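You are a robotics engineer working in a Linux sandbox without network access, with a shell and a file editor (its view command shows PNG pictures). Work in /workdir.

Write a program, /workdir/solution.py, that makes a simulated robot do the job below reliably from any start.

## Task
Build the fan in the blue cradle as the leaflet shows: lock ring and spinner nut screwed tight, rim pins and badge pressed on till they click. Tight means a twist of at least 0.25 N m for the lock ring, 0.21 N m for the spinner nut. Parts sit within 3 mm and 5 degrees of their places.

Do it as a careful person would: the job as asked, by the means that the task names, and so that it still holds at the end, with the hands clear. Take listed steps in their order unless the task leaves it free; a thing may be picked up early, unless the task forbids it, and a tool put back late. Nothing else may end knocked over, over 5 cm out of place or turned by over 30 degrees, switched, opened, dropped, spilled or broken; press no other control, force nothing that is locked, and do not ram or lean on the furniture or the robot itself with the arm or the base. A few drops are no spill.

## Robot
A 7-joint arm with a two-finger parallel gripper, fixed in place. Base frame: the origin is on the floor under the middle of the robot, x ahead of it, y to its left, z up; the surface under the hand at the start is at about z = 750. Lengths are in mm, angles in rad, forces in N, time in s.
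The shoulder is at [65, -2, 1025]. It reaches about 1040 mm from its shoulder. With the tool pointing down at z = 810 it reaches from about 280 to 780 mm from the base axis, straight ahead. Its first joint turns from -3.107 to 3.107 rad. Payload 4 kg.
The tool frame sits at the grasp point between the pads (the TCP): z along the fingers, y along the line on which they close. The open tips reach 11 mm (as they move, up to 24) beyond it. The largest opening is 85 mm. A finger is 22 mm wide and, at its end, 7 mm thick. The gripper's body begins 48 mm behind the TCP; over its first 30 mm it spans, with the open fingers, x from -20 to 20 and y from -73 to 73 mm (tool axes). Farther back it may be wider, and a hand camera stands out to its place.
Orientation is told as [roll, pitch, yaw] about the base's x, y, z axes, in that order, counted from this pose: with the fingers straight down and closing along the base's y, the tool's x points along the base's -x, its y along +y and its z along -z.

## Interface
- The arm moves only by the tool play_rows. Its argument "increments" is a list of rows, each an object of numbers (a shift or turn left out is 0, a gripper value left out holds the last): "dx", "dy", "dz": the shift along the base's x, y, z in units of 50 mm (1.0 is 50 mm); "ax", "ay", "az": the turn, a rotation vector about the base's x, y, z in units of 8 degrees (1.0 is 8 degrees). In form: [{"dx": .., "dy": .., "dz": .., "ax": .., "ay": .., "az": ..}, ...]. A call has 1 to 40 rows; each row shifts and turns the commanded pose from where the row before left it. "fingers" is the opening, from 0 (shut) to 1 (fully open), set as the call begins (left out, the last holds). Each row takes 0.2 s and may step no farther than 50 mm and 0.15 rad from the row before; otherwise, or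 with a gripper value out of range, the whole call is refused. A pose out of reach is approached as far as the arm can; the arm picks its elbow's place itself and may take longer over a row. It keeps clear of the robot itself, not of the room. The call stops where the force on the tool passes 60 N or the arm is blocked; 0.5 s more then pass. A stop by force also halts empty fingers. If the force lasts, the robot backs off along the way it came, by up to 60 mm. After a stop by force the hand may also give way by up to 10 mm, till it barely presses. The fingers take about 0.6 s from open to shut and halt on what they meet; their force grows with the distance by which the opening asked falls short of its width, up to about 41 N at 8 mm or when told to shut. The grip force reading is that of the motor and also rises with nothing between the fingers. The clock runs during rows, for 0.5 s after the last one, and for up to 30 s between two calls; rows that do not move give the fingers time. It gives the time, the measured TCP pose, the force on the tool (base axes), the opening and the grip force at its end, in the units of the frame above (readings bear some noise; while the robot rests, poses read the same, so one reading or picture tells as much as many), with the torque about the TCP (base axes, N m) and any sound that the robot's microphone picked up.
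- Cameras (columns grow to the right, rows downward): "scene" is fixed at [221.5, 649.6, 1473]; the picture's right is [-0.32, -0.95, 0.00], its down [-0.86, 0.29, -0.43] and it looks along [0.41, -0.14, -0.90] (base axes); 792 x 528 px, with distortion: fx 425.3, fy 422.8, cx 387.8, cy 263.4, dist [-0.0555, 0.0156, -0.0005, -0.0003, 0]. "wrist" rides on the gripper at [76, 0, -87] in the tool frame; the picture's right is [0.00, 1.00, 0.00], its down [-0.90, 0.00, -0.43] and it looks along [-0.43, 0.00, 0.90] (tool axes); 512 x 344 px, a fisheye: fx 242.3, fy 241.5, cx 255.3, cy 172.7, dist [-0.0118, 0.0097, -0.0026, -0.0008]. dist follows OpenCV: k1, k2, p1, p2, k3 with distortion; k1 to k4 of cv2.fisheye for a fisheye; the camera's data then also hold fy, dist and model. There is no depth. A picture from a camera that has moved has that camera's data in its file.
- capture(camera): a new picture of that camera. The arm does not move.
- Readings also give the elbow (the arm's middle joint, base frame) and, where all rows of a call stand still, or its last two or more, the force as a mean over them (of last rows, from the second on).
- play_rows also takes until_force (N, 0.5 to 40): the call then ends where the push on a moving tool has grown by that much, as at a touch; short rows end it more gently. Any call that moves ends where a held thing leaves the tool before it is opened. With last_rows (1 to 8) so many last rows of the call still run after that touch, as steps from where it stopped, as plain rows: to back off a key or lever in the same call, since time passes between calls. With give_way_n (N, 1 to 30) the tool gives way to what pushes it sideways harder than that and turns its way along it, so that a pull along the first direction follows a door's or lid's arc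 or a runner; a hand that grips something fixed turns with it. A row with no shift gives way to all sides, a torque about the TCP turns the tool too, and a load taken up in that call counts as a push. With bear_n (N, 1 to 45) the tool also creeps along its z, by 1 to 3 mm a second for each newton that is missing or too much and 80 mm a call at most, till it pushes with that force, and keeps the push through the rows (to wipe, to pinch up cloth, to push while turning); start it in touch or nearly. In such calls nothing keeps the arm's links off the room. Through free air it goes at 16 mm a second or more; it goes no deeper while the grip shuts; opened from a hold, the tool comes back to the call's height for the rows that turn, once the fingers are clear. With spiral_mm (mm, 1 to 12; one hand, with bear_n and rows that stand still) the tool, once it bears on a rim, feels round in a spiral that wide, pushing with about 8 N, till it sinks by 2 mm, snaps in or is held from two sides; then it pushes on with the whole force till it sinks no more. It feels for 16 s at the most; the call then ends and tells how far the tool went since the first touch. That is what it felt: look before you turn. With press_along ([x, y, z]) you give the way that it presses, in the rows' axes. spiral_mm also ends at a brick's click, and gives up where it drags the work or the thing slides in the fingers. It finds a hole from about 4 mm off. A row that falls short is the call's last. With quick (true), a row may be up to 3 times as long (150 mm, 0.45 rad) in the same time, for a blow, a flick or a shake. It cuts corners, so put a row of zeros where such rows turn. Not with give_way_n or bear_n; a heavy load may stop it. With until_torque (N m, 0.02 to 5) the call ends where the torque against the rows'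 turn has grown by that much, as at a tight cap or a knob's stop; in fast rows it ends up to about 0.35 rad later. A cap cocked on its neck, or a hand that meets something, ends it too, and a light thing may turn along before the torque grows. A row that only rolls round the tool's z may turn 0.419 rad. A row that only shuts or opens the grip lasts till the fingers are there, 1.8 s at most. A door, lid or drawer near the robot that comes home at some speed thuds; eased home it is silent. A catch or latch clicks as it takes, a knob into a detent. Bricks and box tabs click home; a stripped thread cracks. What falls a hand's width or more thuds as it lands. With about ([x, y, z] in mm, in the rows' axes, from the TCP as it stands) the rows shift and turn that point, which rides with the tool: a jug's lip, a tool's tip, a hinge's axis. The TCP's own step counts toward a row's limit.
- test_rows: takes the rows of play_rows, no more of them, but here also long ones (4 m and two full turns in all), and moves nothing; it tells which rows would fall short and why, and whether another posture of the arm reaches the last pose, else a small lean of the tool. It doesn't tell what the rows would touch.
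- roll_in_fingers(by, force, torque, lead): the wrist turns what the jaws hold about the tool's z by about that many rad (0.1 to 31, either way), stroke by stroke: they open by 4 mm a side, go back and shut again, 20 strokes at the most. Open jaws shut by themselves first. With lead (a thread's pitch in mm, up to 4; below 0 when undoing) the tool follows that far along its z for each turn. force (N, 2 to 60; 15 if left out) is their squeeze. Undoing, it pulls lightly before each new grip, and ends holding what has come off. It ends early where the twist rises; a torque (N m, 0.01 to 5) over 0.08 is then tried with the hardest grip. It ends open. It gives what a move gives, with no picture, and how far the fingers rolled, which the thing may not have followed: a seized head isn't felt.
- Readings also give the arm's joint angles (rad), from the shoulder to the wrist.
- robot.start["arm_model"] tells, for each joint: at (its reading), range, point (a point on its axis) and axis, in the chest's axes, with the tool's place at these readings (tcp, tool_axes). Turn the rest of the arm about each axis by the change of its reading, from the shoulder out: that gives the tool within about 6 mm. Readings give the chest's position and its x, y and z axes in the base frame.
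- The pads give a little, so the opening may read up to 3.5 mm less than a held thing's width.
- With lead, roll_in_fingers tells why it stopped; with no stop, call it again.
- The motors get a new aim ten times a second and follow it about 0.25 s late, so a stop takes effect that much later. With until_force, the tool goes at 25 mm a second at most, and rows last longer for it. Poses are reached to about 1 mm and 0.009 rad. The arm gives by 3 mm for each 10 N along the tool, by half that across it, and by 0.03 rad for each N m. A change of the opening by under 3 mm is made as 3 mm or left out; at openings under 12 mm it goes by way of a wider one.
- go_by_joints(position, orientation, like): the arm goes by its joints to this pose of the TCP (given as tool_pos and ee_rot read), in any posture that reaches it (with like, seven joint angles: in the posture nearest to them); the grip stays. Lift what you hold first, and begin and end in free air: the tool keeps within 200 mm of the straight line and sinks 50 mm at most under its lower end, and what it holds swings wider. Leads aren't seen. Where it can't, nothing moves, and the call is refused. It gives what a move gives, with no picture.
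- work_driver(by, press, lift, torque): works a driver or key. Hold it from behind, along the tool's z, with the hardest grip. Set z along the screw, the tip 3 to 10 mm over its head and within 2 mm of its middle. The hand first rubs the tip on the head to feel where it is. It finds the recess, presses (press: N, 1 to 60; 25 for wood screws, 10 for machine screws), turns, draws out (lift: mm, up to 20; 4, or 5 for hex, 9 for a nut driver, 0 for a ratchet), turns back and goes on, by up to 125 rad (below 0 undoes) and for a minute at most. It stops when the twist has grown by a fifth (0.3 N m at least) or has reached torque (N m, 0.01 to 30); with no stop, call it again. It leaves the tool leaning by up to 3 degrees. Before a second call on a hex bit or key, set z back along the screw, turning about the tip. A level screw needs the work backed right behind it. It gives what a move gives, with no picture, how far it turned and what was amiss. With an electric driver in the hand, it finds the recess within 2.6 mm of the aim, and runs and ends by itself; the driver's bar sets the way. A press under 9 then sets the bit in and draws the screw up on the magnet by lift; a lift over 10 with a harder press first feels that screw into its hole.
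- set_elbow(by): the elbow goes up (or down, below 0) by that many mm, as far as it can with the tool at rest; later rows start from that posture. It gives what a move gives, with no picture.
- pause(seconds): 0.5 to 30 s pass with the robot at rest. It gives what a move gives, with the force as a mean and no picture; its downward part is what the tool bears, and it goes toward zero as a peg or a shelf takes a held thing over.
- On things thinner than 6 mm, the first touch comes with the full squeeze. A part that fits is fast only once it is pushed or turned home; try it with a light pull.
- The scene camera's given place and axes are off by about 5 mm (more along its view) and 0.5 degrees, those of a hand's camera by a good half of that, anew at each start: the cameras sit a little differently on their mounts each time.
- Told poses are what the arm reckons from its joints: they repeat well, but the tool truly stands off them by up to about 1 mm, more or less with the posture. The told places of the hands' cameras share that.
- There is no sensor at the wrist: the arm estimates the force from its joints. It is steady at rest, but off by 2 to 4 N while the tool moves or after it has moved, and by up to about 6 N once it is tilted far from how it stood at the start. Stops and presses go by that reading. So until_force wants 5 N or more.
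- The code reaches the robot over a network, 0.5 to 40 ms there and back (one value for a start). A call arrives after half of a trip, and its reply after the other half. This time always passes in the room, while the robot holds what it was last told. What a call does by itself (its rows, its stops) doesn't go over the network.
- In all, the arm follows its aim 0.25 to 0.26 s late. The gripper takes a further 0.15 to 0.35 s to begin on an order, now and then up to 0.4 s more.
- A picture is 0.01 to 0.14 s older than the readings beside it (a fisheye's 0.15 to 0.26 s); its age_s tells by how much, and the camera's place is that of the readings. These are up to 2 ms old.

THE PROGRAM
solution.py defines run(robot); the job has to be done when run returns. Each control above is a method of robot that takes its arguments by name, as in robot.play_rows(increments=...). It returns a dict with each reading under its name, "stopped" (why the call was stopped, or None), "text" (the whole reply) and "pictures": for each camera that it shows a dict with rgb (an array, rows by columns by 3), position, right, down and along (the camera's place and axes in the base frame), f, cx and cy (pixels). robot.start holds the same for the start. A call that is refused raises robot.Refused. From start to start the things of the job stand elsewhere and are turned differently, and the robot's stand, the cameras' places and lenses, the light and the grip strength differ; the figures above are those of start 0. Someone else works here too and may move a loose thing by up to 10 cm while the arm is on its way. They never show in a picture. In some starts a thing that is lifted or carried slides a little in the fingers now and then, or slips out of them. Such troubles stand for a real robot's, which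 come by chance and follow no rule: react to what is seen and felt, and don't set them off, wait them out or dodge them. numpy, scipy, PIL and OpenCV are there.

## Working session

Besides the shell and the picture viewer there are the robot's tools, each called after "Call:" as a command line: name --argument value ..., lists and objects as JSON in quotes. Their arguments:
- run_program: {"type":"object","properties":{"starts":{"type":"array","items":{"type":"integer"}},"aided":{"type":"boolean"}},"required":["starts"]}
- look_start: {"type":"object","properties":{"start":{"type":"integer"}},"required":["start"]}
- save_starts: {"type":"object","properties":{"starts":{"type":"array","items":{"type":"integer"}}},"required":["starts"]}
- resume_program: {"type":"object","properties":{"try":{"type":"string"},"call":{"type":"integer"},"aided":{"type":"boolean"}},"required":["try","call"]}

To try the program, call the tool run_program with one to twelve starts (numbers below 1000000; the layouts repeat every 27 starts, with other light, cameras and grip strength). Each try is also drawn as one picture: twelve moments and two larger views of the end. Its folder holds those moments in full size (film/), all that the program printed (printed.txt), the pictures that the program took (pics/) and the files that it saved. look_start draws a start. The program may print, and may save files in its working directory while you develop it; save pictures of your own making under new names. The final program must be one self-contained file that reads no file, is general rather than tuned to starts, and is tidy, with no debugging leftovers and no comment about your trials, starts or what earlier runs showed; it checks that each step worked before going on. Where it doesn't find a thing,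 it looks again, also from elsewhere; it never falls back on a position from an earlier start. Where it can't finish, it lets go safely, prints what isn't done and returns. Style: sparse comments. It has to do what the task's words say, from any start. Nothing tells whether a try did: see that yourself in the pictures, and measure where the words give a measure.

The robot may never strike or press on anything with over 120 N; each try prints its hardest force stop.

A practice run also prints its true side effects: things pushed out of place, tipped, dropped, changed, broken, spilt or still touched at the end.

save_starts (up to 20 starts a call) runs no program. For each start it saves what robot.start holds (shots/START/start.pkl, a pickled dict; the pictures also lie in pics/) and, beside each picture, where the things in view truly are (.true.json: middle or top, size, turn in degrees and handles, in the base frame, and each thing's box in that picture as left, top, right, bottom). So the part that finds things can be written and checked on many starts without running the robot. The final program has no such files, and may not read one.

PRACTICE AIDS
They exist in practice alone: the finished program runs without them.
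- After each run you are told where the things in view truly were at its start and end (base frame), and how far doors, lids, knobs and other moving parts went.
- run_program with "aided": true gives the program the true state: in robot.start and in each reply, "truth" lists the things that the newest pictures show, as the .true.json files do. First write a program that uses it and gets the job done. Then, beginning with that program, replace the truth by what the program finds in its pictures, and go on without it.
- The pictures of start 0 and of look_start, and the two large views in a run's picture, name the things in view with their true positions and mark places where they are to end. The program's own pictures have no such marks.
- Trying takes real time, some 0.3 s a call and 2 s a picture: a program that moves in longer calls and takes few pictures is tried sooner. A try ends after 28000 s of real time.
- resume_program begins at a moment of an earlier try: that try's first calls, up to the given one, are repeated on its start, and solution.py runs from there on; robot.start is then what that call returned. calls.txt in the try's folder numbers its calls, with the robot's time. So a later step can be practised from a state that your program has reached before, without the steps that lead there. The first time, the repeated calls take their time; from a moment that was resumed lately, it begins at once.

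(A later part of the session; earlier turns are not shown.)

```bash
cd /workdir && cat src/e_cell.py
```

```text
# ---------------------------------------------------------------- getting about and finding things

HOVER, MARGIN = 40.0, 16.0


def tool_for(hold, p, R):
    """The tool's pose that brings a thing held like `hold` to p, R."""
    tool = R @ hold[1].T
    return p - tool @ hold[0], tool


def any_between(things, a, b):
    return any(thing.distance(np.linspace(a, b, int(norm(b - a)) // 4)).min() < 0 for thing in things)


class Cell:
    """The arm among the things on the bench."""

    def __init__(self, robot):
        self.robot, self.arm = robot, Arm(robot)
        self.mount = np.zeros(6)
        self.things, self.spots = [], []
        self.cradle = self.rack = self.held = self.grasp = self.hold = None

    def all(self, kind):
        return [thing for thing in self.things if thing.kind is kind]

    def fixed(self):
        return [thing for thing in self.things if not thing.loose]

    def held_pose(self):
        return self.arm.p + self.arm.R @ self.hold[0], self.arm.R @ self.hold[1]

    def room(self, points, ignore=(), enough=30.0, extra=()):
        """The gap between the points and the things, if it is less than enough."""
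        gap = enough
        for thing in (*self.things, *extra):
            if thing is not self.held and thing not in ignore:
                near = norm(points - thing.p) < np.hypot(thing.kind.radius, thing.kind.height) + max(gap, 0)
                if near.any():
                    gap = min(gap, thing.distance(points[near]).min())
        return gap

    def clearance(self, p, R, enough=30.0):
        """The gap that the hand, with what it holds, leaves to the things and the bench."""
        skin = hand_skin(self.grasp.width if self.held else self.arm.opening)
        if self.held:
            skin = np.vstack([skin, self.held.kind.skin @ self.hold[1].T + self.hold[0]])
        points = skin @ R.T + p
        return min(self.room(points, enough=enough), points[:, 2].min() - BENCH)

    def way_out(self, p, R):
        """Poses from p to where the hand can rise, which is a little aside if the fan overhangs it."""
        away = unit(vec((p - self.cradle.p)[:2], 0)) if self.cradle else 0
        poses, need = [], min(MARGIN, self.clearance(p, R) - 3)
        for out in range(0, 120, 15):
            poses.append((p + out * away, R))
            gaps = [self.clearance(p + out * away + h * UP, R, MARGIN + 3) for h in range(0, 140, 15)]
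            if gaps[0] < need:
                break
            if min(gaps) >= gaps[0] - 3:
                return poses
        return poses[:1]

    def route(self, p, R):
        """The lowest clear way to a pose: up, round the base and down."""
        arm, room = self.arm, functools.partial(self.clearance, enough=MARGIN + 3)
        first, last = self.way_out(arm.aim_p, arm.aim_R), self.way_out(p, R)
        a, b = arm.polar(*first[-1], arm.reply["joint angles"][6]), arm.polar(*last[-1])
        leaving, arriving = (min(MARGIN, room(*poses[-1]) - 3) for poses in (first, last))
        across = min(MARGIN, max(leaving, arriving) + 6) if norm(p - arm.aim_p) < 60 else MARGIN
        for cost in range(16):
            for pull in range(min(cost, 4) + 1):
                over = [c.copy() for c in (a, b)]
                for c in over:
                    c[1], c[2] = min(c[1], max(c[1] - 25 * pull ** 1.7, 380)), max(a[2], b[2]) + 22 * (cost - pull)
                legs = [arm.arc(c, d) for c, d in zip([a, *over], [*over, b])]
                if all(arm.span(*pose) < arm.longest and room(*pose) >= need
                       for i, need in ((1, across), (0, leaving), (2, arriving)) for pose in legs[i]):
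                    return sum(legs, first[1:]) + last[-2::-1] or [(p, R)]
        raise Trouble("no clear way")

    def unwind(self):
        """Turns the upper arm back, which can wind up when the elbow passes over the shoulder."""
        arm = self.arm
        side = bearing(arm.p - arm.shoulder)
        near, far = (arm.shoulder + 55 * UP + reach * heading(side) for reach in (315, 400))
        if not arm.play(self.route(near, attitude(side))):
            arm.shift(max(near[2] - arm.p[2], 0) * UP)
        # With the upper arm upright it can spin without swinging the hand.
        arm.note(self.robot.set_elbow(by=200))
        with contextlib.suppress(self.robot.Refused):
            arm.note(self.robot.go_by_joints(position=far.tolist(), orientation=[0, 0, float(wrap(side + np.pi))],
                                             like=arm.posture(far, attitude(side))[0].tolist()))
        arm.resync()

    def travel(self, p, R):
        arm = self.arm
        for tries in range(4):
            if tries == 2 or abs(arm.reply["joint angles"][2]) > 1.4:
                self.unwind()
            arm.play(self.route(p, R))
            if arm.reply["stopped"]:
                raise Trouble(f"stopped on the way ({arm.reply['stopped']})")
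            arm.raise_elbow()
            if norm(arm.p - p) < 4 and norm(rotvec(arm.R @ R.T)) < 0.04:
                return
        raise Trouble("a pose was not reached")

    def look(self):
        arm = self.arm
        arm.rest()
        return View(self.robot.capture(camera="wrist")["pictures"]["wrist"], self.mount, arm.p, arm.R, arm.width)

    def look_down(self, target, height, side):
        """A picture from over a place, or from as near to that as the arm gets with ease."""
        inward = unit(vec((self.arm.shoulder - target)[:2], 0))
        for back in range(0, 500, 25):
            for lean in (25 * DEG, 12 * DEG, 40 * DEG):
                R = attitude(side, lean)
                p = target + back * inward + height * UP - R @ LENS
                if self.arm.ease(p, R) > 0.3 and self.room(hand_skin(85) @ R.T + p) > 25:
                    self.travel(p, R)
                    return self.look()
        raise Trouble("no place to look from")

    def overviews(self, shift=0.0):
        cradle = self.cradle
        self.arm.grip(85)
        return [self.look_down(cradle.p + cradle.R @ vec(shift, v + shift, 0), 400, cradle.yaw) for v in (350, 0, -350)]

    def close_ups(self, place):
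        """Two pictures of a place, far enough apart to show depth."""
        outward = bearing(place - self.arm.shoulder)
        self.arm.grip(85)
        return [self.look_down(place + 50 * heading(outward - s * np.pi / 2), 310, outward + 0.6 * s) for s in (-1, 1)]

    def chart(self, views, pitch=2.5):
        return Chart(views, self.cradle.p + 60 * self.cradle.R[:, 0], self.cradle.yaw, (340, 620), pitch)

    def find_cradle(self):
        arm, views = self.arm, []
        start = bearing(arm.p - arm.shoulder)
        for step in (-15, -45, -75, 15, -105, 45, -135):
            self.travel(*arm.from_polar(vec(start + step * DEG, 330, 1080, 0, -0.44, 0)))
            views.append(self.look())
            found = Chart(views, arm.shoulder, 0, (750, 750), 5).peaks(CRADLE.marks, CRADLE.turns, 60, 1)
            if found and found[0][0] > (0.45 if len(views) < 3 else 0.2):
                return Thing(CRADLE, found[0][1], spin(found[0][2]))
        raise Trouble("the cradle was not found")

    def find_leaflet(self, views):
        chart = self.chart(views, 5)
        found = chart.peaks(LEAFLET.marks, self.cradle.yaw + np.arange(-42, 43, 3) * DEG, 100, 1)
        if found and found[0][0] > 0.4:
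            _, edge, yaw = found[0]
            R = spin(yaw) @ turn([0, 26 * DEG, 0])
            self.things = [thing for thing in self.things if thing.kind is not LEAFLET]
            self.things.append(Thing(LEAFLET, edge + 96 * R[:, 0], R))

    def calibrate(self, overview):
        """Measures the cradle and the camera's mounting from pictures all round."""
        seed, views = self.cradle, [overview]
        middle = seed.p + seed.R @ vec(-72, 0, 165)
        outward = bearing(middle - self.arm.shoulder)
        stands = [(middle, outward + a * DEG, 0) for a in (-140, -47, 47, 140)]
        stands += [(middle + s * 90 * seed.R[:, 1], seed.yaw + s * 70 * DEG, 20 * DEG) for s in (1, -1)]
        for p, side, lean in stands:
            if self.arm.ease(p, attitude(side, lean)) > 0:
                self.travel(p, attitude(side, lean))
                views.append(self.look())

        def scene(x):
            p, R = seed.p + x[6:9], spin(seed.yaw + x[9])
            for view in views:
                view.remount(x[:6])
            return [(view, kind.pieces, q, R) for view in views for kind, q in ((CRADLE, p), (RACK, p + R @ RACK_AT))]

        x, quality = solve(scene, [4, 4, 5, 0.01, 0.01, 0.01, 10, 10, 0, 0.1], (12, 10, 8, 6, 4, 3, 2, 2))
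        if quality < 0.65:
            raise Trouble("the cradle could not be measured")
        self.mount = x[:6]
        self.cradle, self.rack = (Thing(kind, *item[2:]) for kind, item in zip((CRADLE, RACK), scene(x)))
        self.things = self.all(LEAFLET) + [self.cradle, self.rack]
        return views[1:]

    def search(self, chart, kind, count, but=None):
        """The likeliest things of a kind on a chart, leaving out what is known already, except `but`."""
        found = []
        for score, spot, yaw in chart.peaks(kind.marks, kind.turns, max(11, kind.radius), 2 * count + 10):
            middle = (spot + UP * max(kind.middle, 6))[None]
            others = [thing for thing in self.things if thing is not but and thing.kind not in (CRADLE, RACK)]
            if score < 0.3 or any(thing.distance(middle)[0] < 0 for thing in others):
                continue
            screens = [thing for thing in others if thing.kind is PIN or not thing.loose and thing.kind.radius < 100]
            views = [view for view in chart.views if view.sees(middle) and not any_between(screens, middle[0], view.eye)]
            if views:
                views.sort(key=lambda view: norm(view.eye - spot))
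                quality, thing = recognise(views[:4], kind, spot, yaw, self.room(middle, [but]) < 17)
                found.append((score * quality, thing))
        kept = []
        for worth, thing in sorted(found, key=lambda item: -item[0]):
            buried = any(base.distance(thing.middle[None])[0] < 0 for base in (self.rack, self.cradle))
            if worth > 0.33 and not buried and all(norm(thing.middle - other.middle) > 9 for other in kept):
                kept.append(thing)
        return kept[:count]

    def missing(self):
        return {kind: count - len(self.all(kind)) for kind, count in PARTS.items() if len(self.all(kind)) < count}

    def add_found(self, chart):
        for kind, count in self.missing().items():
            self.things += self.search(chart, kind, count)

    def find_missing(self):
        for shift in (-70, 70, 0):
            if self.missing():
                self.add_found(self.chart(self.overviews(shift)))

    def survey(self):
        """Finds the cradle, the leaflet, all parts and the places where parts may be put down."""
        self.things = []
        self.cradle = self.find_cradle()
        views = self.overviews()
        self.find_leaflet(views)
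        for _, spot, yaw in self.chart(views).peaks(CRADLE.marks, self.cradle.yaw + np.arange(-6, 7) * DEG, 60, 1):
            self.cradle = Thing(CRADLE, spot, spin(yaw))
        views += self.calibrate(views[1])
        for view in views:
            view.remount(self.mount)
        self.find_leaflet(views[:3])
        chart = self.chart(views)
        self.add_found(chart)
        self.find_missing()
        bare = chart.match([("bench", disc(0, 30, 0), True)], 0)[::10, ::10].ravel() > 0.75
        spots = chart.grid[::10, ::10].reshape(-1, 3)
        for thing in self.things:
            bare |= thing.loose & (norm(spots - thing.p) < thing.kind.radius + 15)
        local = (spots - self.cradle.p) @ self.cradle.R
        self.spots = spots[bare & (local[:, 0] > RACK_AT[0] - 15) & (np.abs(local[:, 1]) < 470)]

    def locate(self, thing):
        """Measures a thing from where the hand stands; tells whether it was still there."""
        if not thing.loose:
            pieces = PIN.pieces[:1] if thing.kind is PIN else thing.kind.pieces
            p, _, quality = fit([self.look()], pieces, thing.p, thing.R, (0.7, 0.7, 0.3, 0, 0, 0), (3, 2, 2))
            thing.loose = quality < 0.3
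            thing.p = thing.p if thing.loose else p
            return not thing.loose
        propped = self.room(thing.middle[None], [thing]) < 17
        quality, seen = recognise([self.look()], thing.kind, thing.middle, thing.yaw, propped)
        others = [other for other in self.all(thing.kind) if other is not thing]
        if quality < 0.5 or any(norm(other.middle - seen.middle) < 9 for other in others):
            return False
        thing.p, thing.R = seen.p, seen.R
        return True

    def perches(self, views, pin):
        """Places on top of other things where the pictures show what may be a lost pin."""
        known = [thing for thing in self.things if thing is not pin and thing.kind in (PIN, COLLAR, BADGE, LEAFLET)]
        sights = [[(view.eye, ray, size) for ray, size in view.specks("yellow")
                   if size > 2e-4 and not any_between(known, view.eye, view.eye + 800 * ray)] for view in views]
        for ones, others in itertools.combinations(sights, 2):
            for (a, u, s), (b, v, t) in itertools.product(ones, others):
                d, e = np.linalg.lstsq(np.stack([u, -v], 1), b - a, rcond=None)[0]
                place, areas = (a + d * u + b + e * v) / 2, vec(s * d * d, t * e * e)
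                if (norm(a + d * u - place) < 2.5 and place[2] > BENCH + 9 and 60 < areas.min() <= areas.max() < 300
                        and 0 < self.room(place[None], [pin]) < 18):
                    yield place
```

```bash
cd /workdir && grep -n "#199 " runs/062_start63/log.txt | head -2; awk '/#193 /{f=1} f{print; n++} n>45{exit}' runs/062_start63/log.txt | cut -c1-220; ls runs/062_start63 | head -30
```

```text
220:  #199 play21  t330.4 p[299.4, 279.9, 818.5] f[-0.6, -1.7, 1.0] m[0.29, -0.09, 0.2] q[1.4, 0.8, 0.5] w0.0 g39.2 stopped in row 21: the held thing left the tool; the commanded pose is now the measured one
  #193 play1  t320.2 p[400.4, 507.0, 793.5] f[1.2, 3.7, -4.2] m[0.12, 0.73, 0.75] q[0.5, 1.4, -0.3] w22.0 g0.1 
  #194 play8 {'until_force': 7} t322.3 p[400.2, 506.3, 772.0] f[0.7, 4.5, -2.6] m[-0.03, 0.49, 0.76] q[0.5, 1.4, -0.3] w22.0 g0.1 
  #195 play1 {'fingers': 0.0} t323.4 p[400.2, 506.3, 772.0] f[0.77, 4.33, -2.72] m[0.0, 0.5, 0.76] q[0.5, 1.4, -0.3] w12.8 g49.9 
  #196 play3  t324.6 p[400.1, 506.8, 811.8] f[2.0, 3.2, -3.6] m[0.23, 0.78, 0.58] q[0.4, 1.3, -0.3] w12.8 g49.1 
  fit rim pin at [ 68.1 210.1  46.3] d[-0.03 -0.16 -0.09] r[-0.22  0.12 -0.53] q0.81 -> s21
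   check_hold rim pin -> True changed 0.2 
   HOLD rim pin truth-believed (tool) [-0.3  0.4  0. ] tilt 90 vs 90 
  #199 play21  t330.4 p[299.4, 279.9, 818.5] f[-0.6, -1.7, 1.0] m[0.29, -0.09, 0.2] q[1.4, 0.8, 0.5] w0.0 g39.2 stopped in row 21: the held thing left the tool; the commanded pose is now the measured one
rack_pin(rim pin@[-182.5  145.9    6.5]y-94t90) TROUBLE stopped on the way (stopped in row 21: the held thing left the tool; the commanded pose is now the measured one)
  #201 play1 {'fingers': 0.16} t332.6 p[299.5, 280.1, 818.9] f[-0.69, -1.75, 0.93] m[0.27, -0.09, 0.19] q[1.4, 0.8, 0.5] w14.0 g0.1 
  #202 play1 {'fingers': 0.26} t333.7 p[299.5, 280.1, 818.9] f[-0.69, -1.75, 0.96] m[0.27, -0.12, 0.2] q[1.4, 0.8, 0.5] w22.0 g0.0 
  #203 play1  t334.4 p[299.5, 280.1, 818.9] f[-0.73, -1.76, 0.93] m[0.28, -0.11, 0.2] q[1.4, 0.8, 0.5] w22.0 g0.1 
  #204 play5 {'until_force': 12} t335.9 p[299.5, 279.8, 838.9] f[-1.2, -1.9, -1.6] m[0.09, -0.05, 0.07] q[1.4, 0.7, 0.5] w22.0 g0.1 
  #205 play1 {'fingers': 1.0} t337.5 p[299.5, 279.8, 838.7] f[-1.17, -1.98, -1.59] m[0.09, -0.04, 0.07] q[1.4, 0.7, 0.5] w85.2 g0.0 
  #206 play19  t342.7 p[230.9, 290.2, 948.0] f[0.8, -0.1, 0.2] m[0.16, 0.0, 0.0] q[1.7, 0.1, 0.3] w85.2 g0.1 
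  #209 play16  t347.9 p[332.5, 199.9, 948.6] f[-0.9, 1.8, 0.1] m[-0.27, -0.04, -0.06] q[0.8, 0.1, 0.6] w85.2 g0.1 
search(rim pin 1 rim pin@[-170.5   85.2   43.7]y-270t0) -> () [0.2s]
rescue(rim pin@[-170.5   85.2   43.7]y-270t0 ()) -> False [0.0s]
  #212 play14  t352.7 p[210.4, 550.5, 1038.6] f[-0.4, -0.1, -0.6] m[0.09, -0.08, 0.02] q[1.6, 0.4, 0.3] w85.2 g0.0 
  #215 play10  t356.3 p[457.3, 301.6, 1038.5] f[-0.4, 1.4, -0.8] m[-0.12, -0.09, -0.02] q[0.8, 0.2, 0.3] w85.2 g0.1 
  #218 play10  t359.9 p[705.8, 55.5, 1038.6] f[0.6, 1.2, 0.5] m[-0.32, 0.03, -0.04] q[0.1, 0.6, 0.3] w85.2 g0.1 
search(rim pin 1 rim pin@[-170.5   85.2   43.7]y-270t0) -> (rim pin@[-181.2   88.4   10.6]y20t115) [0.2s]
seek(rim pin@[-170.5   85.2   43.7]y-270t0) -> None [0.6s]
recover() -> None [0.6s]
plan(rim pin@[ 97.3 137.6   6.5]y-136t90 (grip(side -136 lean 64 cost 0.0))) -> None [0.0s]
plan_move(rim pin@[ 97.3 137.6   6.5]y-136t90 ()) -> (grip(side 44 lean 0 cost 0.0) ([ 95.1 160.5   6.5])) [0.3s]
  #221 play1 {'fingers': 0.26} t363.2 p[705.4, 55.3, 1038.6] f[0.35, 0.8, -0.27] m[-0.15, 0.06, -0.09] q[0.1, 0.6, 0.3] w21.6 g0.0 
  #222 play17  t367.1 p[456.5, 495.4, 816.2] f[-1.4, -0.3, 0.0] m[0.04, -0.11, 0.02] q[1.1, 1.0, 0.4] w21.6 g0.0 
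  #223 set_ {'by': 200} t368.3 p[456.0, 495.0, 815.6] f[-1.4, 0.0, -0.4] m[-0.01, -0.04, 0.05] q[1.0, 1.0, 0.2] w21.6 g0.1 out of reach, approached as far as the arm can: row 1
  seen rim pin@[ 97.5 137.1   6.5]y-136t90 q0.97 moved [ 0.45 -0.13]
plan_move(rim pin@[ 97.5 137.1   6.5]y-136t90 ()) -> (grip(side 44 lean 0 cost 0.0) ([ 95.1 160.5   6.5])) [0.3s]
  #226 play1  t370.4 p[455.9, 495.4, 797.5] f[0.4, 0.3, -0.7] m[0.04, 0.09, -0.1] q[1.0, 1.0, 0.2] w21.6 g0.1 
  #227 play8 {'until_force': 7} t372.6 p[456.0, 495.0, 775.0] f[-0.5, 0.4, 0.5] m[0.0, 0.02, -0.18] q[1.0, 1.0, 0.2] w21.6 g0.0 
  #228 play1 {'fingers': 0.0} t373.7 p[456.1, 495.0, 775.9] f[-0.28, 0.5, 0.63] m[0.04, -0.02, -0.12] q[1.0, 1.0, 0.2] w12.8 g49.7 
  #229 play3  t374.8 p[456.1, 494.6, 816.4] f[-0.2, 0.0, -1.8] m[-0.01, -0.07, -0.24] q[1.0, 1.0, 0.2] w12.8 g49.5 
  #230 play13  t378.0 p[437.9, 502.6, 796.4] f[0.4, -0.1, 0.1] m[0.17, 0.05, 0.11] q[1.2, 1.0, 0.5] w12.8 g50.0 
  #231 set_ {'by': 200} t379.5 p[437.8, 502.3, 796.1] f[-0.2, -0.8, -1.1] m[0.11, -0.1, 0.1] q[1.0, 1.0, 0.2] w12.8 g49.4 out of reach, approached as far as the arm can: row 1
  #232 play18 {'until_force': 5} t383.4 p[438.0, 502.3, 776.1] f[-0.4, 0.5, 1.3] m[-0.03, 0.02, -0.01] q[1.0, 1.0, 0.2] w12.8 g49.8 stopped in row 17: the force on the tool changed by as much as was asked; the commanded 
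  #233 play1 {'fingers': 0.16} t384.6 p[438.0, 502.3, 776.0] f[-0.48, 0.44, 0.91] m[-0.03, 0.04, -0.01] q[1.0, 1.0, 0.2] w14.0 g0.0 
  #234 play1 {'fingers': 0.26} t385.7 p[438.0, 502.3, 776.1] f[-0.49, 0.42, 0.86] m[-0.04, 0.04, -0.01] q[1.0, 1.0, 0.2] w22.0 g0.0 
  #235 play3  t386.9 p[438.0, 502.1, 815.6] f[0.0, 0.9, -0.9] m[-0.15, 0.03, 0.03] q[1.0, 1.0, 0.2] w22.0 g0.2 
put_down([ 95.1 160.5   6.5]) -> None [0.0s]
plan(rim pin@[ 95.6 160.8   6.5]y-226t90 (grip(side 134 lean 64 cost 0.0))) -> (grip(side 134 lean 64 cost 0.0) ([-170.   17.   16.])) [0.1s]
  #236 play33  t394.1 p[450.5, 489.3, 812.1] f[1.4, 4.2, -2.6] m[0.01, 0.51, 0.8] q[0.1, 1.5, -1.1] w22.0 g0.1 
  #237 set_ {'by': 200} t396.8 p[450.4, 489.6, 812.1] f[1.8, 3.7, -3.9] m[0.26, 0.75, 0.72] q[0.4, 1.3, -0.1] w22.0 g0.2 out of reach, approached as far as the arm can: row 1
  seen rim pin@[ 90.5 160.7   6.5]y-226t90 q0.97 moved [-3.54 -3.73]
calls.txt
ck_clear_way.pkl
ck_fit_front_guard.pkl
ck_fit_motor.pkl
ck_fit_pin1.pkl
ck_fit_pin2.pkl
ck_fit_pin3.pkl
ck_fit_pin4.pkl
ck_fit_pin5.pkl
ck_fit_rear_guard.pkl
ck_rack_pins.pkl
ck_screw_onlockring.pkl
ck_screw_onspinnernut.pkl
ck_slide_onimpeller.pkl
ck_slide_onshaftcollar.pkl
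ck_survey.pkl
film
film.png
log.txt
pics
printed.txt
s01_rim_pin.jpg
s02_rim_pin.jpg
s03_fit_rim_pin.jpg
s04_fit_rack.jpg
s05_fit_rim_pin.jpg
s06_rim_pin.jpg
s07_rim_pin.jpg
s08_fit_rim_pin.jpg
s09_rim_pin.jpg
```

```bash
cd /workdir && cat src/b_arm.py; cat dev/spy2.py | head -120
```

```text
# ---------------------------------------------------------------- the arm

class Arm:
    """Moves the tool and keeps track of the pose last commanded."""

    def __init__(self, robot):
        self.robot = robot
        model, chest = robot.start["arm_model"], vec(robot.start["chest position"])
        points = np.array(model["point"])
        self.shoulder = chest + vec(points[0, :2], points[1, 2])
        self.links = [norm(points[3] - points[1]), norm(points[5] - points[3]), norm(model["tcp"] - points[5])]
        self.longest = sum(self.links[:2]) - 8
        self.opening, self.sounds = 85.0, ""
        self.note(robot.start)
        self.resync()

    def note(self, reply):
        self.reply = reply
        self.p = vec(reply["tool_pos"])
        self.R = Rotation.from_euler("xyz", reply["ee_rot"]).as_matrix() @ DOWN_POSE
        self.force = vec(reply.get("mean force", reply["force"]))
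        self.width = reply["width"]
        self.sounds += str(reply.get("heard", ""))
        return reply

    def clicked(self):
        """Whether something has clicked home and not come off again since `sounds` was cleared."""
        return max(self.sounds.rfind("snap"), self.sounds.rfind("click")) > self.sounds.rfind("pop")

    def resync(self):
        self.aim_p, self.aim_R, self.samples = self.p.copy(), self.R.copy(), 1

    @staticmethod
    def rows(p, R, poses):
        rows = []
        for q, Q in poses:
            step = vec((q - p) / 50, rotvec(Q @ R.T) / (8 * DEG))
            rows.append(dict(zip(("dx", "dy", "dz", "ax", "ay", "az"), map(float, step))))
            p, R = q, Q
        return rows

    def play(self, poses, width=None, free=True, **options):
        """Runs through the poses; tells whether the last one was reached without a stop."""
        if width is not None:
            self.opening = float(np.clip(width, 0, 85))
            options["fingers"] = self.opening / 85
        for i in range(0, len(poses), 40):
            part = poses[i:i + 40]
            reply = self.note(self.robot.play_rows(increments=self.rows(self.aim_p, self.aim_R, part), **options))
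            if reply["stopped"] or "out of reach" in reply["text"]:
                self.resync()
                return False
            self.aim_p, self.aim_R = part[-1]
        miss = self.p - self.aim_p
        if free and norm(miss) > 4:
            self.resync()
            return False
        if free:
            self.samples += 1
            share = max(1 / self.samples, 0.1)
            self.aim_p = self.aim_p + share * miss
            self.aim_R = turn(share * rotvec(self.R @ self.aim_R.T)) @ self.aim_R
        return True

    @staticmethod
    def line(p, R, q, Q, step=45.0):
        swing = rotvec(Q @ R.T)
        count = int(max(1, np.ceil(norm(q - p) / step), np.ceil(norm(swing) / 0.14)))
        return [(p + (q - p) * t, turn(swing * t) @ R) for t in np.arange(1, count + 1) / count]

    def move(self, p, R=None, step=45.0, **options):
        R = self.aim_R if R is None else R
        return self.play(self.line(self.aim_p, self.aim_R, vec(p), R, step), **options)

    def shift(self, by, step=45.0, **options):
        return self.move(self.aim_p + by, step=step, **options)

    def feel(self, by, force=6.0, step=2.0):
        """Moves till something is touched; tells whether it was."""
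        by = vec(by)
        return not self.shift(by, step=max(step, norm(by) / 39), until_force=force, free=False)

    def grip(self, width):
        if width != self.opening:
            self.play([(self.aim_p, self.aim_R)], width=width, free=False)

    def rest(self, seconds=0.5):
        self.note(self.robot.pause(seconds=seconds))

    def span(self, p, R):
        return norm(p - self.links[2] * R[:, 2] - self.shoulder)

    def posture(self, p, R):
        """The joint angles for a pose with the elbow straight up, and the wrist's distance."""
        upper, fore, hand = self.links
        d = p - hand * R[:, 2] - self.shoulder
        span = norm(d)
        out = unit(vec(d[:2], 0))
        rise = np.arcsin(d[2] / span) + np.arccos(np.clip((upper ** 2 + span ** 2 - fore ** 2) / (2 * upper * span), -1, 1))
        along = unit(d - upper * (np.cos(rise) * out + np.sin(rise) * UP))
        hinge = np.cross(UP, out)
        under = np.cross(hinge, along)
        roll = wrap(np.arctan2(R[:, 2] @ hinge, R[:, 2] @ under), np.pi)
        bend = np.arctan2(R[:, 2] @ (np.cos(roll) * under + np.sin(roll) * hinge), R[:, 2] @ along)
        axis = np.cos(roll) * hinge - np.sin(roll) * under
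        twist = np.arctan2(axis @ R[:, 0], -axis @ R[:, 1])
        return vec(bearing(out), np.pi / 2 - rise, 0, rise - np.arctan2(along[2], along @ out), -roll, bend, twist), span

    def ease(self, p, R):
        """How comfortably a pose is reached: below 0 it is not, 1 is plenty."""
        q, span = self.posture(p, R)
        unflipped = (q[5] * np.cos(q[4]) - 0.2 * abs(q[5] * np.sin(q[4])) + 0.06) / 0.25
        return min(1.0, (sum(self.links[:2]) - 10 - span) / 40, (span - 238) / 40,
                   (1.98 - abs(q[5])) / 0.2, (2.85 - abs(q[6])) / 0.3, unflipped)

    def polar(self, p, R, roll=None):
        d = p - self.shoulder
        azimuth = bearing(d)
        local = spin(-azimuth) @ R
        axis = np.cross(-UP, local[:, 2])
        lean = unit(axis) * np.arctan2(norm(axis), -local[2, 2])
        roll = self.posture(p, R)[0][6] if roll is None else roll
        return vec(azimuth, norm(d[:2]), p[2], lean[:2], roll + wrap(bearing((turn(-lean) @ local)[:, 0]) - roll))

    def from_polar(self, c):
        p = vec(self.shoulder[:2], c[2]) + c[1] * heading(c[0])
        return p, spin(c[0]) @ turn(vec(c[3:5], 0)) @ attitude(c[5])

    def arc(self, a, b, step=45.0):
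        """Poses from a to b, both as polar() gives them, round the robot's base."""
        d = b - a
        length = norm(vec(d[0] * max(a[1], b[1]), d[1:3]))
        swing = abs(d[0] + d[5]) + norm(d[3:5]) + abs(d[0]) * max(norm(a[3:5]), norm(b[3:5]))
        count = int(np.ceil(max(length / step, swing / 0.135) - 1e-3))
        return [self.from_polar(a + d * t / count) for t in range(1, count + 1)]

    def raise_elbow(self):
        """Undoes the elbow's drift to the side, unless it is about to stand over the shoulder."""
        q = self.posture(self.p, self.R)[0]
        if abs((self.reply["elbow"] - self.shoulder) @ heading(q[0] + np.pi / 2)) > 45 and abs(q[1]) > 0.15:
            self.note(self.robot.set_elbow(by=200))
            self.resync()
TRUE = {'fan motor': MOTOR, 'dished rear guard': REAR_GUARD, 'shaft collar': COLLAR, 'small impeller': IMPELLER, 'small front guard': FRONT_GUARD,
        'lock ring': RING, 'spinner nut': NUT, 'centre badge': BADGE, 'rim pin': PIN, 'leaflet': LEAFLET}
_J = [None]
def rel(p): c = _J[0].cradle; return ((p - c.p) @ c.R).round(1) if c else p
def _show(x):
    if isinstance(x, Thing): return f'{x.kind.name}@{rel(x.p)}y{x.yaw / DEG:.0f}t{x.tilt / DEG:.0f}'
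    if isinstance(x, Kind): return x.name
    if isinstance(x, Grip): return f'grip(side {bearing(x.R[:, 0]) / DEG:.0f} lean {np.arccos(-x.R[2, 2].clip(-1, 1)) / DEG:.0f} cost {x.cost:.1f})'
    if isinstance(x, (tuple, list)): return '(' + ' '.join(filter(None, map(_show, x[:8]))) + ')' if len(x) < 14 else ''
    if isinstance(x, np.ndarray): return str(rel(x) if x.shape == (3,) and x[2] > 700 else x) if x.ndim == 1 else ''
    if isinstance(x, (float, np.floating)): return f'{x:.2f}'
    return str(x) if isinstance(x, (str, int, bool, np.bool_)) or x is None else ''
def trace(cls, *names):
    for name in names:
        def wrap_(f, name=name):
            @functools.wraps(f)
            def g(self, *a, **k):
                _J[0] = self; t = _time.process_time(); args = _show(a)
                try: r = f(self, *a, **k)
                except Trouble as e:
                    log(f'{name}{args} TROUBLE {e}'); raise
                log(f'{name}{args} -> {_show(r)} [{_time.process_time() - t:.1f}s]'); return r
            return g
        if hasattr(cls, name): setattr(cls, name, wrap_(getattr(cls, name)))
trace(Job, 'find_cradle', 'rescue', 'search', 'seek', 'plan', 'plan_move', 'put_down', 'recover', 'lower', 'inspect', 'press')
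_recognise, _fit = recognise, fit
def recognise(views, kind, spot, yaw, *a):
    q, t = _recognise(views, kind, spot, yaw, *a)
    if len(views) == 1 and norm(views[0].eye - spot) < 280:
        log(f'  seen {_show(t)} q{q:.2f} moved {(t.middle - spot)[:2]}'); snap(views[0], [(kind.pieces, t.p, t.R)], kind.name)
    return q, t
def fit(views, pieces, p, R, slack, *a, **k):
    p2, R2, q = _fit(views, pieces, p, R, slack, *a, **k)
    name = [n for n, kd in _KINDS.items() if kd.pieces and any(x is y for x in pieces for y in kd.pieces)]
    ax = k.get('axes', a[1] if len(a) > 1 else _J[0].cradle.R)
    log(f'  fit {name[0] if name else ""} at {rel(p2)} d{(p2 - p) @ ax} r{rotvec(R2 @ R.T) @ ax / DEG} q{q:.2f} -> s{_shot[0] + 1}'); snap(views[0], [(pieces, p2, R2)], 'fit ' + (name[0] if name else ''))
    return p2, R2, q
def truth_near(job, p, r=30):
    for t in job.robot.truth or []:
        if norm(vec(t['centre']) - p) < r: log('   TRUTH', t['name'], rel(vec(t['centre'])), t['yaw'], t['tilt'], t['foot_top_z'])
def slip(self):
    p, R = self.held_pose(); k = self.held.kind
    c = p + R @ vec((-6.3, 4.6) if k is IMPELLER else (0, 0), 0 if k is PIN else k.height / 2)
    ts = [t for t in self.robot.truth or [] if TRUE.get(t['name']) is k]
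    if ts:
        t = min(ts, key=lambda t: norm(vec(t['centre']) - c)); d = (vec(t['centre']) - c) @ self.arm.R * ([0, 0, 1] if k is IMPELLER else [1, 1, .3] if k is REAR_GUARD else 1)
        log(f"   HOLD {k.name} truth-believed (tool) {d.round(1)} tilt {t['tilt']} vs {np.arccos(R[2, 2].clip(-1, 1)) / DEG:.0f}", 'SLID' if norm(d) > 2.5 else '')
_check = Job.check_hold
def check_hold(self, *a):
    p = self.held_pose()[0]; r = _check(self, *a)
    log(f'   check_hold {self.held.kind.name} -> {r} changed {norm(self.held_pose()[0] - p):.1f}', 'ADOPTED' if len(a) > 1 and norm(self.held_pose()[0] - p) > 1.9 else ''); slip(self); return r
Job.check_hold = check_hold
_press = Job.press
def press(self, tip, p, limit, idle, *w):
    arm = self.arm; out = self.outward(p); out = unit(out) if norm(out) > .5 else vec(1, 0, 0); ax = np.array([out, np.cross(UP, out), UP]); rows = []; move = Arm.play
    def note(): rows.append('%.1f,%.1f,%.1f:%.0f,%.0f,%.0f' % (*ax @ (arm.p + arm.R @ tip - p), *ax @ (arm.force - idle * [1, 1, 0])))
    def spy(*a, **k): r = move(*a, **k); note(); return r
    note(); Arm.play = spy
    try: return _press(self, tip, p, limit, idle, *w)
    finally: Arm.play = move; log(f'   PRESS idle {idle[2]:.0f}', ' '.join(rows))
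Job.press = press
_release = Job.release
def release(self, *a):
    if self.held.kind is PIN and self.robot.truth:
        p = self.held_pose()[0]; ts = [t for t in self.robot.truth if t['name'] == 'rim pin' and norm(vec(t['centre']) - p) < 6 and t['tilt'] < 20]
        if ts and p[2] < 790: log('   GAP', ts[0]['centre'][2] - 766, round(p[2] - 766, 1), round(self.arm.force[2], 1))
    return _release(self, *a)
Job.release = release
```

```bash
cd /workdir && ls runs/062_start63/pics | sed -n '40,70p' | tr '\n' ' '; grep -n "rim pin@\[-18[0-9]" runs/062_start63/log.txt | head -20 | cut -c1-200; sed -n '200,225p' runs/062_start63/calls.txt | cut -c1-100
```

```text
112_wrist.png 125_wrist.json 125_wrist.png 130_wrist.json 130_wrist.png 134_wrist.json 134_wrist.png 150_wrist.json 150_wrist.png 156_wrist.json 156_wrist.png 161_wrist.json 161_wrist.png 168_wrist.json 168_wrist.png 172_wrist.json 172_wrist.png 187_wrist.json 187_wrist.png 193_wrist.json 193_wrist.png 198_wrist.json 198_wrist.png 205_wrist.json 205_wrist.png 210_wrist.json 210_wrist.png 225_wrist.json 225_wrist.png 232_wrist.json 232_wrist.png 25:search(rim pin 6) -> (rim pin@[ 97.3 137.6   6.5]y-136t90 rim pin@[151.1 -32.5   6.5]y-109t90 rim pin@[-110.1   48.4    6.5]y82t90 rim pin@[-93.5  99.9   6.5]y-124t90 rim pin@[-182.5  145.9    6.5]
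191:plan(rim pin@[-182.5  145.9    6.5]y-94t90 (grip(side -94 lean 64 cost 0.0))) -> None [0.0s]
192:plan_move(rim pin@[-182.5  145.9    6.5]y-94t90 ()) -> (grip(side 86 lean 0 cost 0.0) ([ 68.9 210.4   6.5])) [0.4s]
195:  seen rim pin@[-181.8  144.4    6.5]y-96t90 q0.97 moved [ 1.77 -0.6 ]
196:plan_move(rim pin@[-181.8  144.4    6.5]y-96t90 ()) -> (grip(side 84 lean 0 cost 0.0) ([ 69.1 210.4   6.5])) [0.4s]
221:rack_pin(rim pin@[-182.5  145.9    6.5]y-94t90) TROUBLE stopped on the way (stopped in row 21: the held thing left the tool; the commanded pose is now the measured one)
234:search(rim pin 1 rim pin@[-170.5   85.2   43.7]y-270t0) -> (rim pin@[-181.2   88.4   10.6]y20t115) [0.2s]
279:plan(rim pin@[-181.2   88.4   10.6]y20t115 ()) -> None [0.0s]
280:plan_move(rim pin@[-181.2   88.4   10.6]y20t115 ()) -> None [0.1s]
281:rack_pin(rim pin@[-181.2   88.4   10.6]y20t115) TROUBLE the rim pin cannot be reached
324:plan(rim pin@[-181.2   88.4   10.6]y20t115 ()) -> None [0.0s]
325:plan_move(rim pin@[-181.2   88.4   10.6]y20t115 ()) -> None [0.1s]
326:rack_pin(rim pin@[-181.2   88.4   10.6]y20t115) TROUBLE the rim pin cannot be reached
360:plan(rim pin@[-181.2   88.4   10.6]y20t115 ()) -> None [0.0s]
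361:plan_move(rim pin@[-181.2   88.4   10.6]y20t115 ()) -> None [0.1s]
362:rack_pin(rim pin@[-181.2   88.4   10.6]y20t115) TROUBLE the rim pin cannot be reached
364:plan(rim pin@[-181.2   88.4   10.6]y20t115 ()) -> None [0.0s]
365:plan_move(rim pin@[-181.2   88.4   10.6]y20t115 ()) -> None [0.1s]
366:rack_pin(rim pin@[-181.2   88.4   10.6]y20t115) TROUBLE the rim pin cannot be reached
368:plan(rim pin@[-181.2   88.4   10.6]y20t115 ()) -> None [0.0s]
200 331.4 s pause
201 332.6 s play_rows
202 333.7 s play_rows
203 334.4 s play_rows
204 335.9 s play_rows
205 337.5 s play_rows
206 342.7 s play_rows
207 343.7 s pause
208 343.7 s capture
209 347.9 s play_rows
210 348.9 s pause
211 348.9 s capture
212 352.7 s play_rows
213 353.7 s pause
214 353.7 s capture
215 356.3 s play_rows
216 357.3 s pause
217 357.3 s capture
218 359.9 s play_rows
219 360.9 s pause
220 360.9 s capture
221 363.2 s play_rows
222 367.1 s play_rows
223 368.3 s set_elbow
224 369.3 s pause
225 369.3 s capture
```

```bash
cd /workdir && cat src/d_parts.py
```

```text
# ---------------------------------------------------------------- the parts

PALE, BLACK, GOLD, RUST, HOLE = (1, -0.3, 0), (0.3, -1, -0.8), (1, 0, -0.6), (1, 0, -0.3), (-1, -0.3, 0)
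SIXTH = np.pi / 3
LUG_CIRCLE = 114.0


def sixfold(points, mix, **options):
    return [Piece(points @ spin(i * SIXTH).T, mix, **options) for i in range(6)]


def drum(radius, low, high):
    return radius, radius, radius, low, high


class Kind:
    """A sort of thing.

    pieces: its outlines; bulk: rounded prisms that hold it; marks: its colours as seen from above;
    period: the turn after which it looks the same, if it is not round; pinch: width, height and opening.
    """

    def __init__(self, name, pieces, bulk, marks=(), period=0, pinch=(0, 0, 0)):
        self.name, self.pieces, self.bulk, self.marks = name, pieces, np.array(bulk, float), marks
        self.turns = np.arange(0, max(period, 1), 4) * DEG
        self.width, self.level, self.opening = pinch
        self.radius = np.hypot(*(self.bulk[:, :2] - self.bulk[:, 2:3]).T).max() + self.bulk[:, 2].max()
        self.height = self.bulk[:, 4].max()
        self.middle = self.bulk[0, 3:].mean()
        self.skin = np.vstack([rounded(x, y, r, np.linspace(low, high, int(high - low) // 25 + 2))
                               for x, y, r, low, high in bulk])


MOTOR = Kind(
    "motor",
    [Piece(rounded(27.8, 24.8, 7.8, (0, 60)), (0.6, -1, -0.5)),
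     Piece(rings((18.3, 60), (18.3, 63.2), count=6), (1, 1, 1), solid=False, keep=lambda p, n: p[:, 2] < 62),
     Piece(rings((13.6, 63), (13.6, 79)), (1, 1, 1), solid=False, keep=lambda p, n: p[:, 2] > 70, weight=0.4),
     Piece(rings((4, 79), (4, 126), count=12), None)],
    [(28, 25, 7, 0, 60), drum(14, 60, 79), drum(8, 79, 126)],
    [("dark", around(np.vstack([patch((21, 26), (-18, 18), 60), patch((-20, 20), (20, 23), 60)]), 2), True),
     ("white", disc(7, 12, 75), True)], 180, (27.5, 65, 50))
REAR_GUARD = Kind(
    "rear guard",
    [Piece(rings((36, 0), (36, 4)), BLACK, solid=False),
     Piece(rings((18.2, 1.7), count=6), (-0.3, 1, 0.8), solid=False, weight=2),
     Piece(rings((105.7, 31.5), (105.7, 39.7), count=72), BLACK),
     *sixfold(block((105, 121.8), (-10.6, 10.6), (31.5, 43.5)), BLACK, weight=2)],
    [drum(60, 0, 12), drum(100, 10, 32), drum(122, 31, 41)],
    [("dark", disc(101, 105, 36), True), ("dark", disc(22, 34, 4), True), ("dark", disc(0, 12, 4), False),
     ("dark", around(patch((108, 120), (-8, 8), 40), 6), True)], 60, (6, 30, 26))
RING = Kind(
    "lock ring",
    [Piece(rings((24.5, 0), (24.5, 14)), PALE), Piece(rings((14.05, 14)), HOLE, solid=False)],
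    [drum(25, 0, 14)],
    [("white", disc(16, 22, 14), True), ("white", disc(33, 39, 7), False), ("white", disc(0, 4, 14), False)],
    pinch=(49, 2.5, 66))
COLLAR = Kind(
    "shaft collar",
    [Piece(rings((8.7, 10)), GOLD, solid=False), Piece(rings((4.2, 10)), HOLE, solid=False),
     Piece(rings((8.8, 0), (8.8, 10)), BLACK, solid=False, keep=lambda p, n: p[:, 2] < 1, weight=0.4)],
    [drum(9, 0, 10)],
    [("yellow", disc(5, 8, 10), True), ("yellow", disc(13, 18, 7), False)], pinch=(17.5, 2, 30))
BLADE = np.array([(x, y, 11.7 + 0.2 * y - 0.04 * x) for x, y in (
    (33, 24), (49, 46.5), (60, 50.7), (70, 46.5), (79.5, 36), (86, 20), (87.5, 4.5), (82.5, -13.5), (72, -24.5),
    (58, -27), (41, -22))])
IMPELLER = Kind(
    "impeller",
    [Piece(rings((20.9, 21.8)), RUST, solid=False), Piece(rings((4.2, 21.8)), HOLE, solid=False, weight=3),
     *[Piece(BLADE @ spin(2 * i * SIXTH).T, RUST, solid=False, keep=lambda p, n: norm(p[:, :2]) > 44, weight=0.2)
       for i in range(3)]],
    [drum(90, 0, 22)],
    [("orange", disc(8, 19, 22), True), ("orange", around(patch((50, 78), (-16, 38), 12), 3), True),
     ("orange", around(patch((50, 78), (-9, 9), 12) @ spin(-71 * DEG), 3), False)], 120, (41.5, 12.5, 50))
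NUT = Kind(
    "spinner nut", [Piece(rings((14.4, 0), (14.4, 18.3), (11.5, 22)), BLACK)], [drum(15, 0, 22)],
    [("dark", disc(0, 11, 14), True), ("dark", disc(22, 28, 7), False)], pinch=(29.5, 5, 44))
FRONT_GUARD = Kind(
    "front guard",
    [Piece(rings((21.8, 42), (21.8, 57.3)), BLACK), Piece(rings((6.5, 57), (6.5, 64), count=12), None),
     Piece(rings((105.3, 0), (105.3, 8), count=72), BLACK, solid=False, keep=lambda p, n: p[:, 2] < 1, weight=0.3),
     *sixfold(block((108, 122), (-7.5, 7.5), (4,)), (1, 0, 0), solid=False, weight=2,
              keep=lambda p, n: norm(p[:, :2]) > 111),
     *sixfold(rings((2.65, 4), count=16) + vec(LUG_CIRCLE, 0, 0), (-1, 0, 0), solid=False, weight=2)],
    [drum(122, 0, 4), drum(105.5, 0, 20), drum(92, 20, 36), drum(66, 36, 44), drum(22, 42, 64)],
    [("dark", disc(101, 105, 4), True), ("dark", disc(9, 19, 57), True),
     ("bench", around(patch((109, 120), (-5, 5), 4), 6), False)], 60, (43.5, 46, 64))
PIN = Kind(
    "rim pin",
    [Piece(rings((6.4, 0), (6.4, 10.9), count=24), GOLD),
     Piece(rings((2.4, 0), (2.4, -9.2), (1.3, -10.7), count=12), GOLD, weight=2)],
    [drum(6.5, 0, 11), drum(2.5, -11, 0)],
    [("yellow", disc(0, 5, 7), True), ("yellow", disc(19, 24, 7), False)], pinch=(13, 1.8, 22))
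BADGE = Kind(
    "badge",
    [Piece(rings((20.8, 0), (20.8, 9.8), (19.8, 11)), GOLD),
     Piece(rings((13.2, 11)), (1, 0.5, 0), solid=False), Piece(rings((14.8, 11)), (-1, -0.5, 0), solid=False)],
    [drum(21, 0, 11)],
    [("yellow", disc(0, 18, 11), True), ("yellow", disc(26, 32, 7), False)], pinch=(41.5, 2, 58))
PARTS = {IMPELLER: 1, REAR_GUARD: 1, FRONT_GUARD: 1, MOTOR: 1, BADGE: 1, RING: 1, NUT: 1, COLLAR: 1, PIN: 6}

RACK_AT = vec(-170, 0, 0)
RACK_HOLES = [vec(0, 34 * (i - 2.5), 16) for i in range(6)]
RACK = Kind(
    "rack",
    [Piece(rounded(15.15, 100.1, 5, (16,)), (0, -0.5, 1), solid=False),
     *[Piece(rings((2.4, 0), count=16) + hole, (0, 0, -1), solid=False, weight=3) for hole in RACK_HOLES]],
    [(15.2, 100.2, 5, 0, 16)])
CRADLE = Kind(
    "cradle",
    [Piece(block((-37.35, 37.35), (-40.35, 40.35), (10, 36)), (-1, 0, 1)),
     Piece(rounded(60, 65, 10.7, (0, 10)), PALE, solid=False, keep=lambda p, n: p[:, 2] > 5)],
    [(60, 65, 10, 0, 10), (55, 60, 6, 10, 14), (37.5, 40.5, 1, 10, 36)],
    [("blue", around(np.vstack([patch((29, 35), (-36, 36), 36), patch((-33, 33), (32, 38), 36)]), 2), True),
     ("blue", patch((-11, 11), (-95, 95), 16) + RACK_AT, True), ("white", around(patch((-50, 50), (50, 60), 10), 2), True)],
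    360)
LEAFLET = Kind(
    "leaflet", [], [(100, 215, 1, 0, 300)],
    [("white", patch((4, 14), (-200, 200), 10), True), ("bench", patch((-20, -8), (-200, 200), 0), True),
     ("bench", np.vstack([patch((0, 16), (230, 250), 0), patch((0, 16), (-250, -230), 0)]), True)])
FAN = Kind("fan", [], [drum(60, 0, 82), drum(124, 80, 130), drum(92, 130, 146), drum(66, 146, 180)])


class Thing:
    def __init__(self, kind, p, R):
        self.kind, self.p, self.R = kind, p, R
        self.loose = kind in PARTS

    @property
    def middle(self):
        return self.p + self.kind.middle * self.R[:, 2]

    @property
    def yaw(self):
        return bearing(self.R[:, 1]) - np.pi / 2

    @property
    def tilt(self):
        return np.arccos(np.clip(self.R[2, 2], -1, 1))

    def distance(self, points):
        local = ((points - self.p) @ self.R)[:, None]
        half, radius, (low, high) = self.kind.bulk[:, :2], self.kind.bulk[:, 2], self.kind.bulk[:, 3:].T
        q = np.abs(local[..., :2]) - half + radius[:, None]
        aside = norm(np.maximum(q, 0)) + np.minimum(q.max(-1), 0) - radius
        above = np.maximum(low - local[..., 2], local[..., 2] - high)
        return (np.hypot(np.maximum(aside, 0), np.maximum(above, 0)) + np.minimum(np.maximum(aside, above), 0)).min(1)


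def resting(kind, spot, yaw, tilt=0.0):
    """The pose of a thing on the bench with its middle over `spot` and its foot tipped toward `yaw`."""
    R = spin(yaw) @ turn([0, -tilt, 0])
    return vec((spot - kind.middle * R[:, 2])[:2], BENCH - (kind.skin @ R[2]).min()), R


def fit_resting(views, kind, spot, yaw, tilt=0.0):
    """Fits a thing that lies on the bench; gives the fit's quality and the thing."""
    def pose(x):
        return resting(kind, spot + vec(x[:2], 0), yaw + x[2], tilt + x[3])

    slack = [4, 4, 0.2 * (len(kind.turns) > 1 or np.sin(tilt) > 0.02), 0.12 * (abs(wrap(tilt, np.pi / 2)) > 0.02)]
    x, quality = solve(lambda x: [(view, kind.pieces, *pose(x)) for view in views], slack, (6, 4, 3, 2, 2))
    return quality, Thing(kind, *pose(x))


def recognise(views, kind, spot, yaw, propped=False):
    """The best of the ways in which a thing may lie at a spot; a pin may be propped up on a neighbour."""
    def worth(found):
        quality, thing = found
        if kind is not PIN:
            return quality
        return quality + np.mean([view.overlap(kind.pieces, thing.p, thing.R, "yellow") for view in views])

    def best(stances):
        return max((fit_resting(views, kind, spot, *stance) for stance in stances), key=worth)

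    if kind is not PIN:
        return best([(yaw + a * DEG,) for a in ((-12, 0, 12, 78, 90, 102) if kind is MOTOR else (0,))])
    flat = best([(a * DEG, np.pi / 2) for a in range(0, 360, 30)])
    yaw = flat[1].yaw
    raised = best([(yaw, np.pi)] + [(yaw + a, 115 * DEG) for a in (-0.3, 0, 0.3) if propped])
    return raised if worth(raised) > worth(flat) + 0.08 and raised[1].tilt > 100 * DEG else flat


def loft(*sections):
    """Points on a solid given by rectangles (x0, x1, y0, y1, z)."""
    points = []
    for a, b in zip(sections, sections[1:]):
        for x0, x1, y0, y1, z in np.linspace(a, b, int(abs(a[4] - b[4])) // 12 + 2):
            xs, ys = np.linspace(x0, x1, int(x1 - x0) // 7 + 2), np.linspace(y0, y1, int(y1 - y0) // 12 + 2)
            points += [block(xs, (y0, y1) if points else ys, (z,)), block((x0, x1), ys, (z,))]
    return np.unique(np.vstack(points), axis=0)


HAND_BODY = np.vstack([
    loft((-20, 20, -20, 20, -48), (-28, 28, -34, 34, -78)), loft((66, 97, -17, 17, -79), (40, 99, -20, 20, -120)),
    loft((35, 82, -46, 46, -132), (35, 82, -46, 46, -167)), loft((-59, -30, -21, 21, -79), (-59, -30, -21, 21, -121)),
    rings(*((39 if z > -160 else 50, z) for z in range(-85, -370, -25)), count=16)])


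@functools.lru_cache(maxsize=None)
def hand_skin(width):
    """Points all over the hand, in tool axes."""
    gap, tip = width / 2, tip_reach(width)
    finger = loft((-11, 11, gap, gap + 8, tip), (-11, 11, gap, gap + 13, tip - 12), (-11, 11, gap, gap + 15, tip - 37),
                  (-20, 20, gap + 1, gap + 31, tip - 42), (-20, 20, 15, 58 + 0.35 * gap, -66), (-20, 20, 15, 60, -85))
    return np.vstack([finger, finger * [1, -1, 1], HAND_BODY])


def pinch(spot, side, lean, width):
    """The tool's pose with the pads' lowest edge at `spot`, shut on something that wide."""
    R = attitude(side, lean)
    edge = vec(-np.clip(lean / 0.06, -9, 9), 0, tip_reach(width))
    return spot - R @ edge + UP * (11 - abs(edge[0])) * abs(np.sin(lean)), R
```

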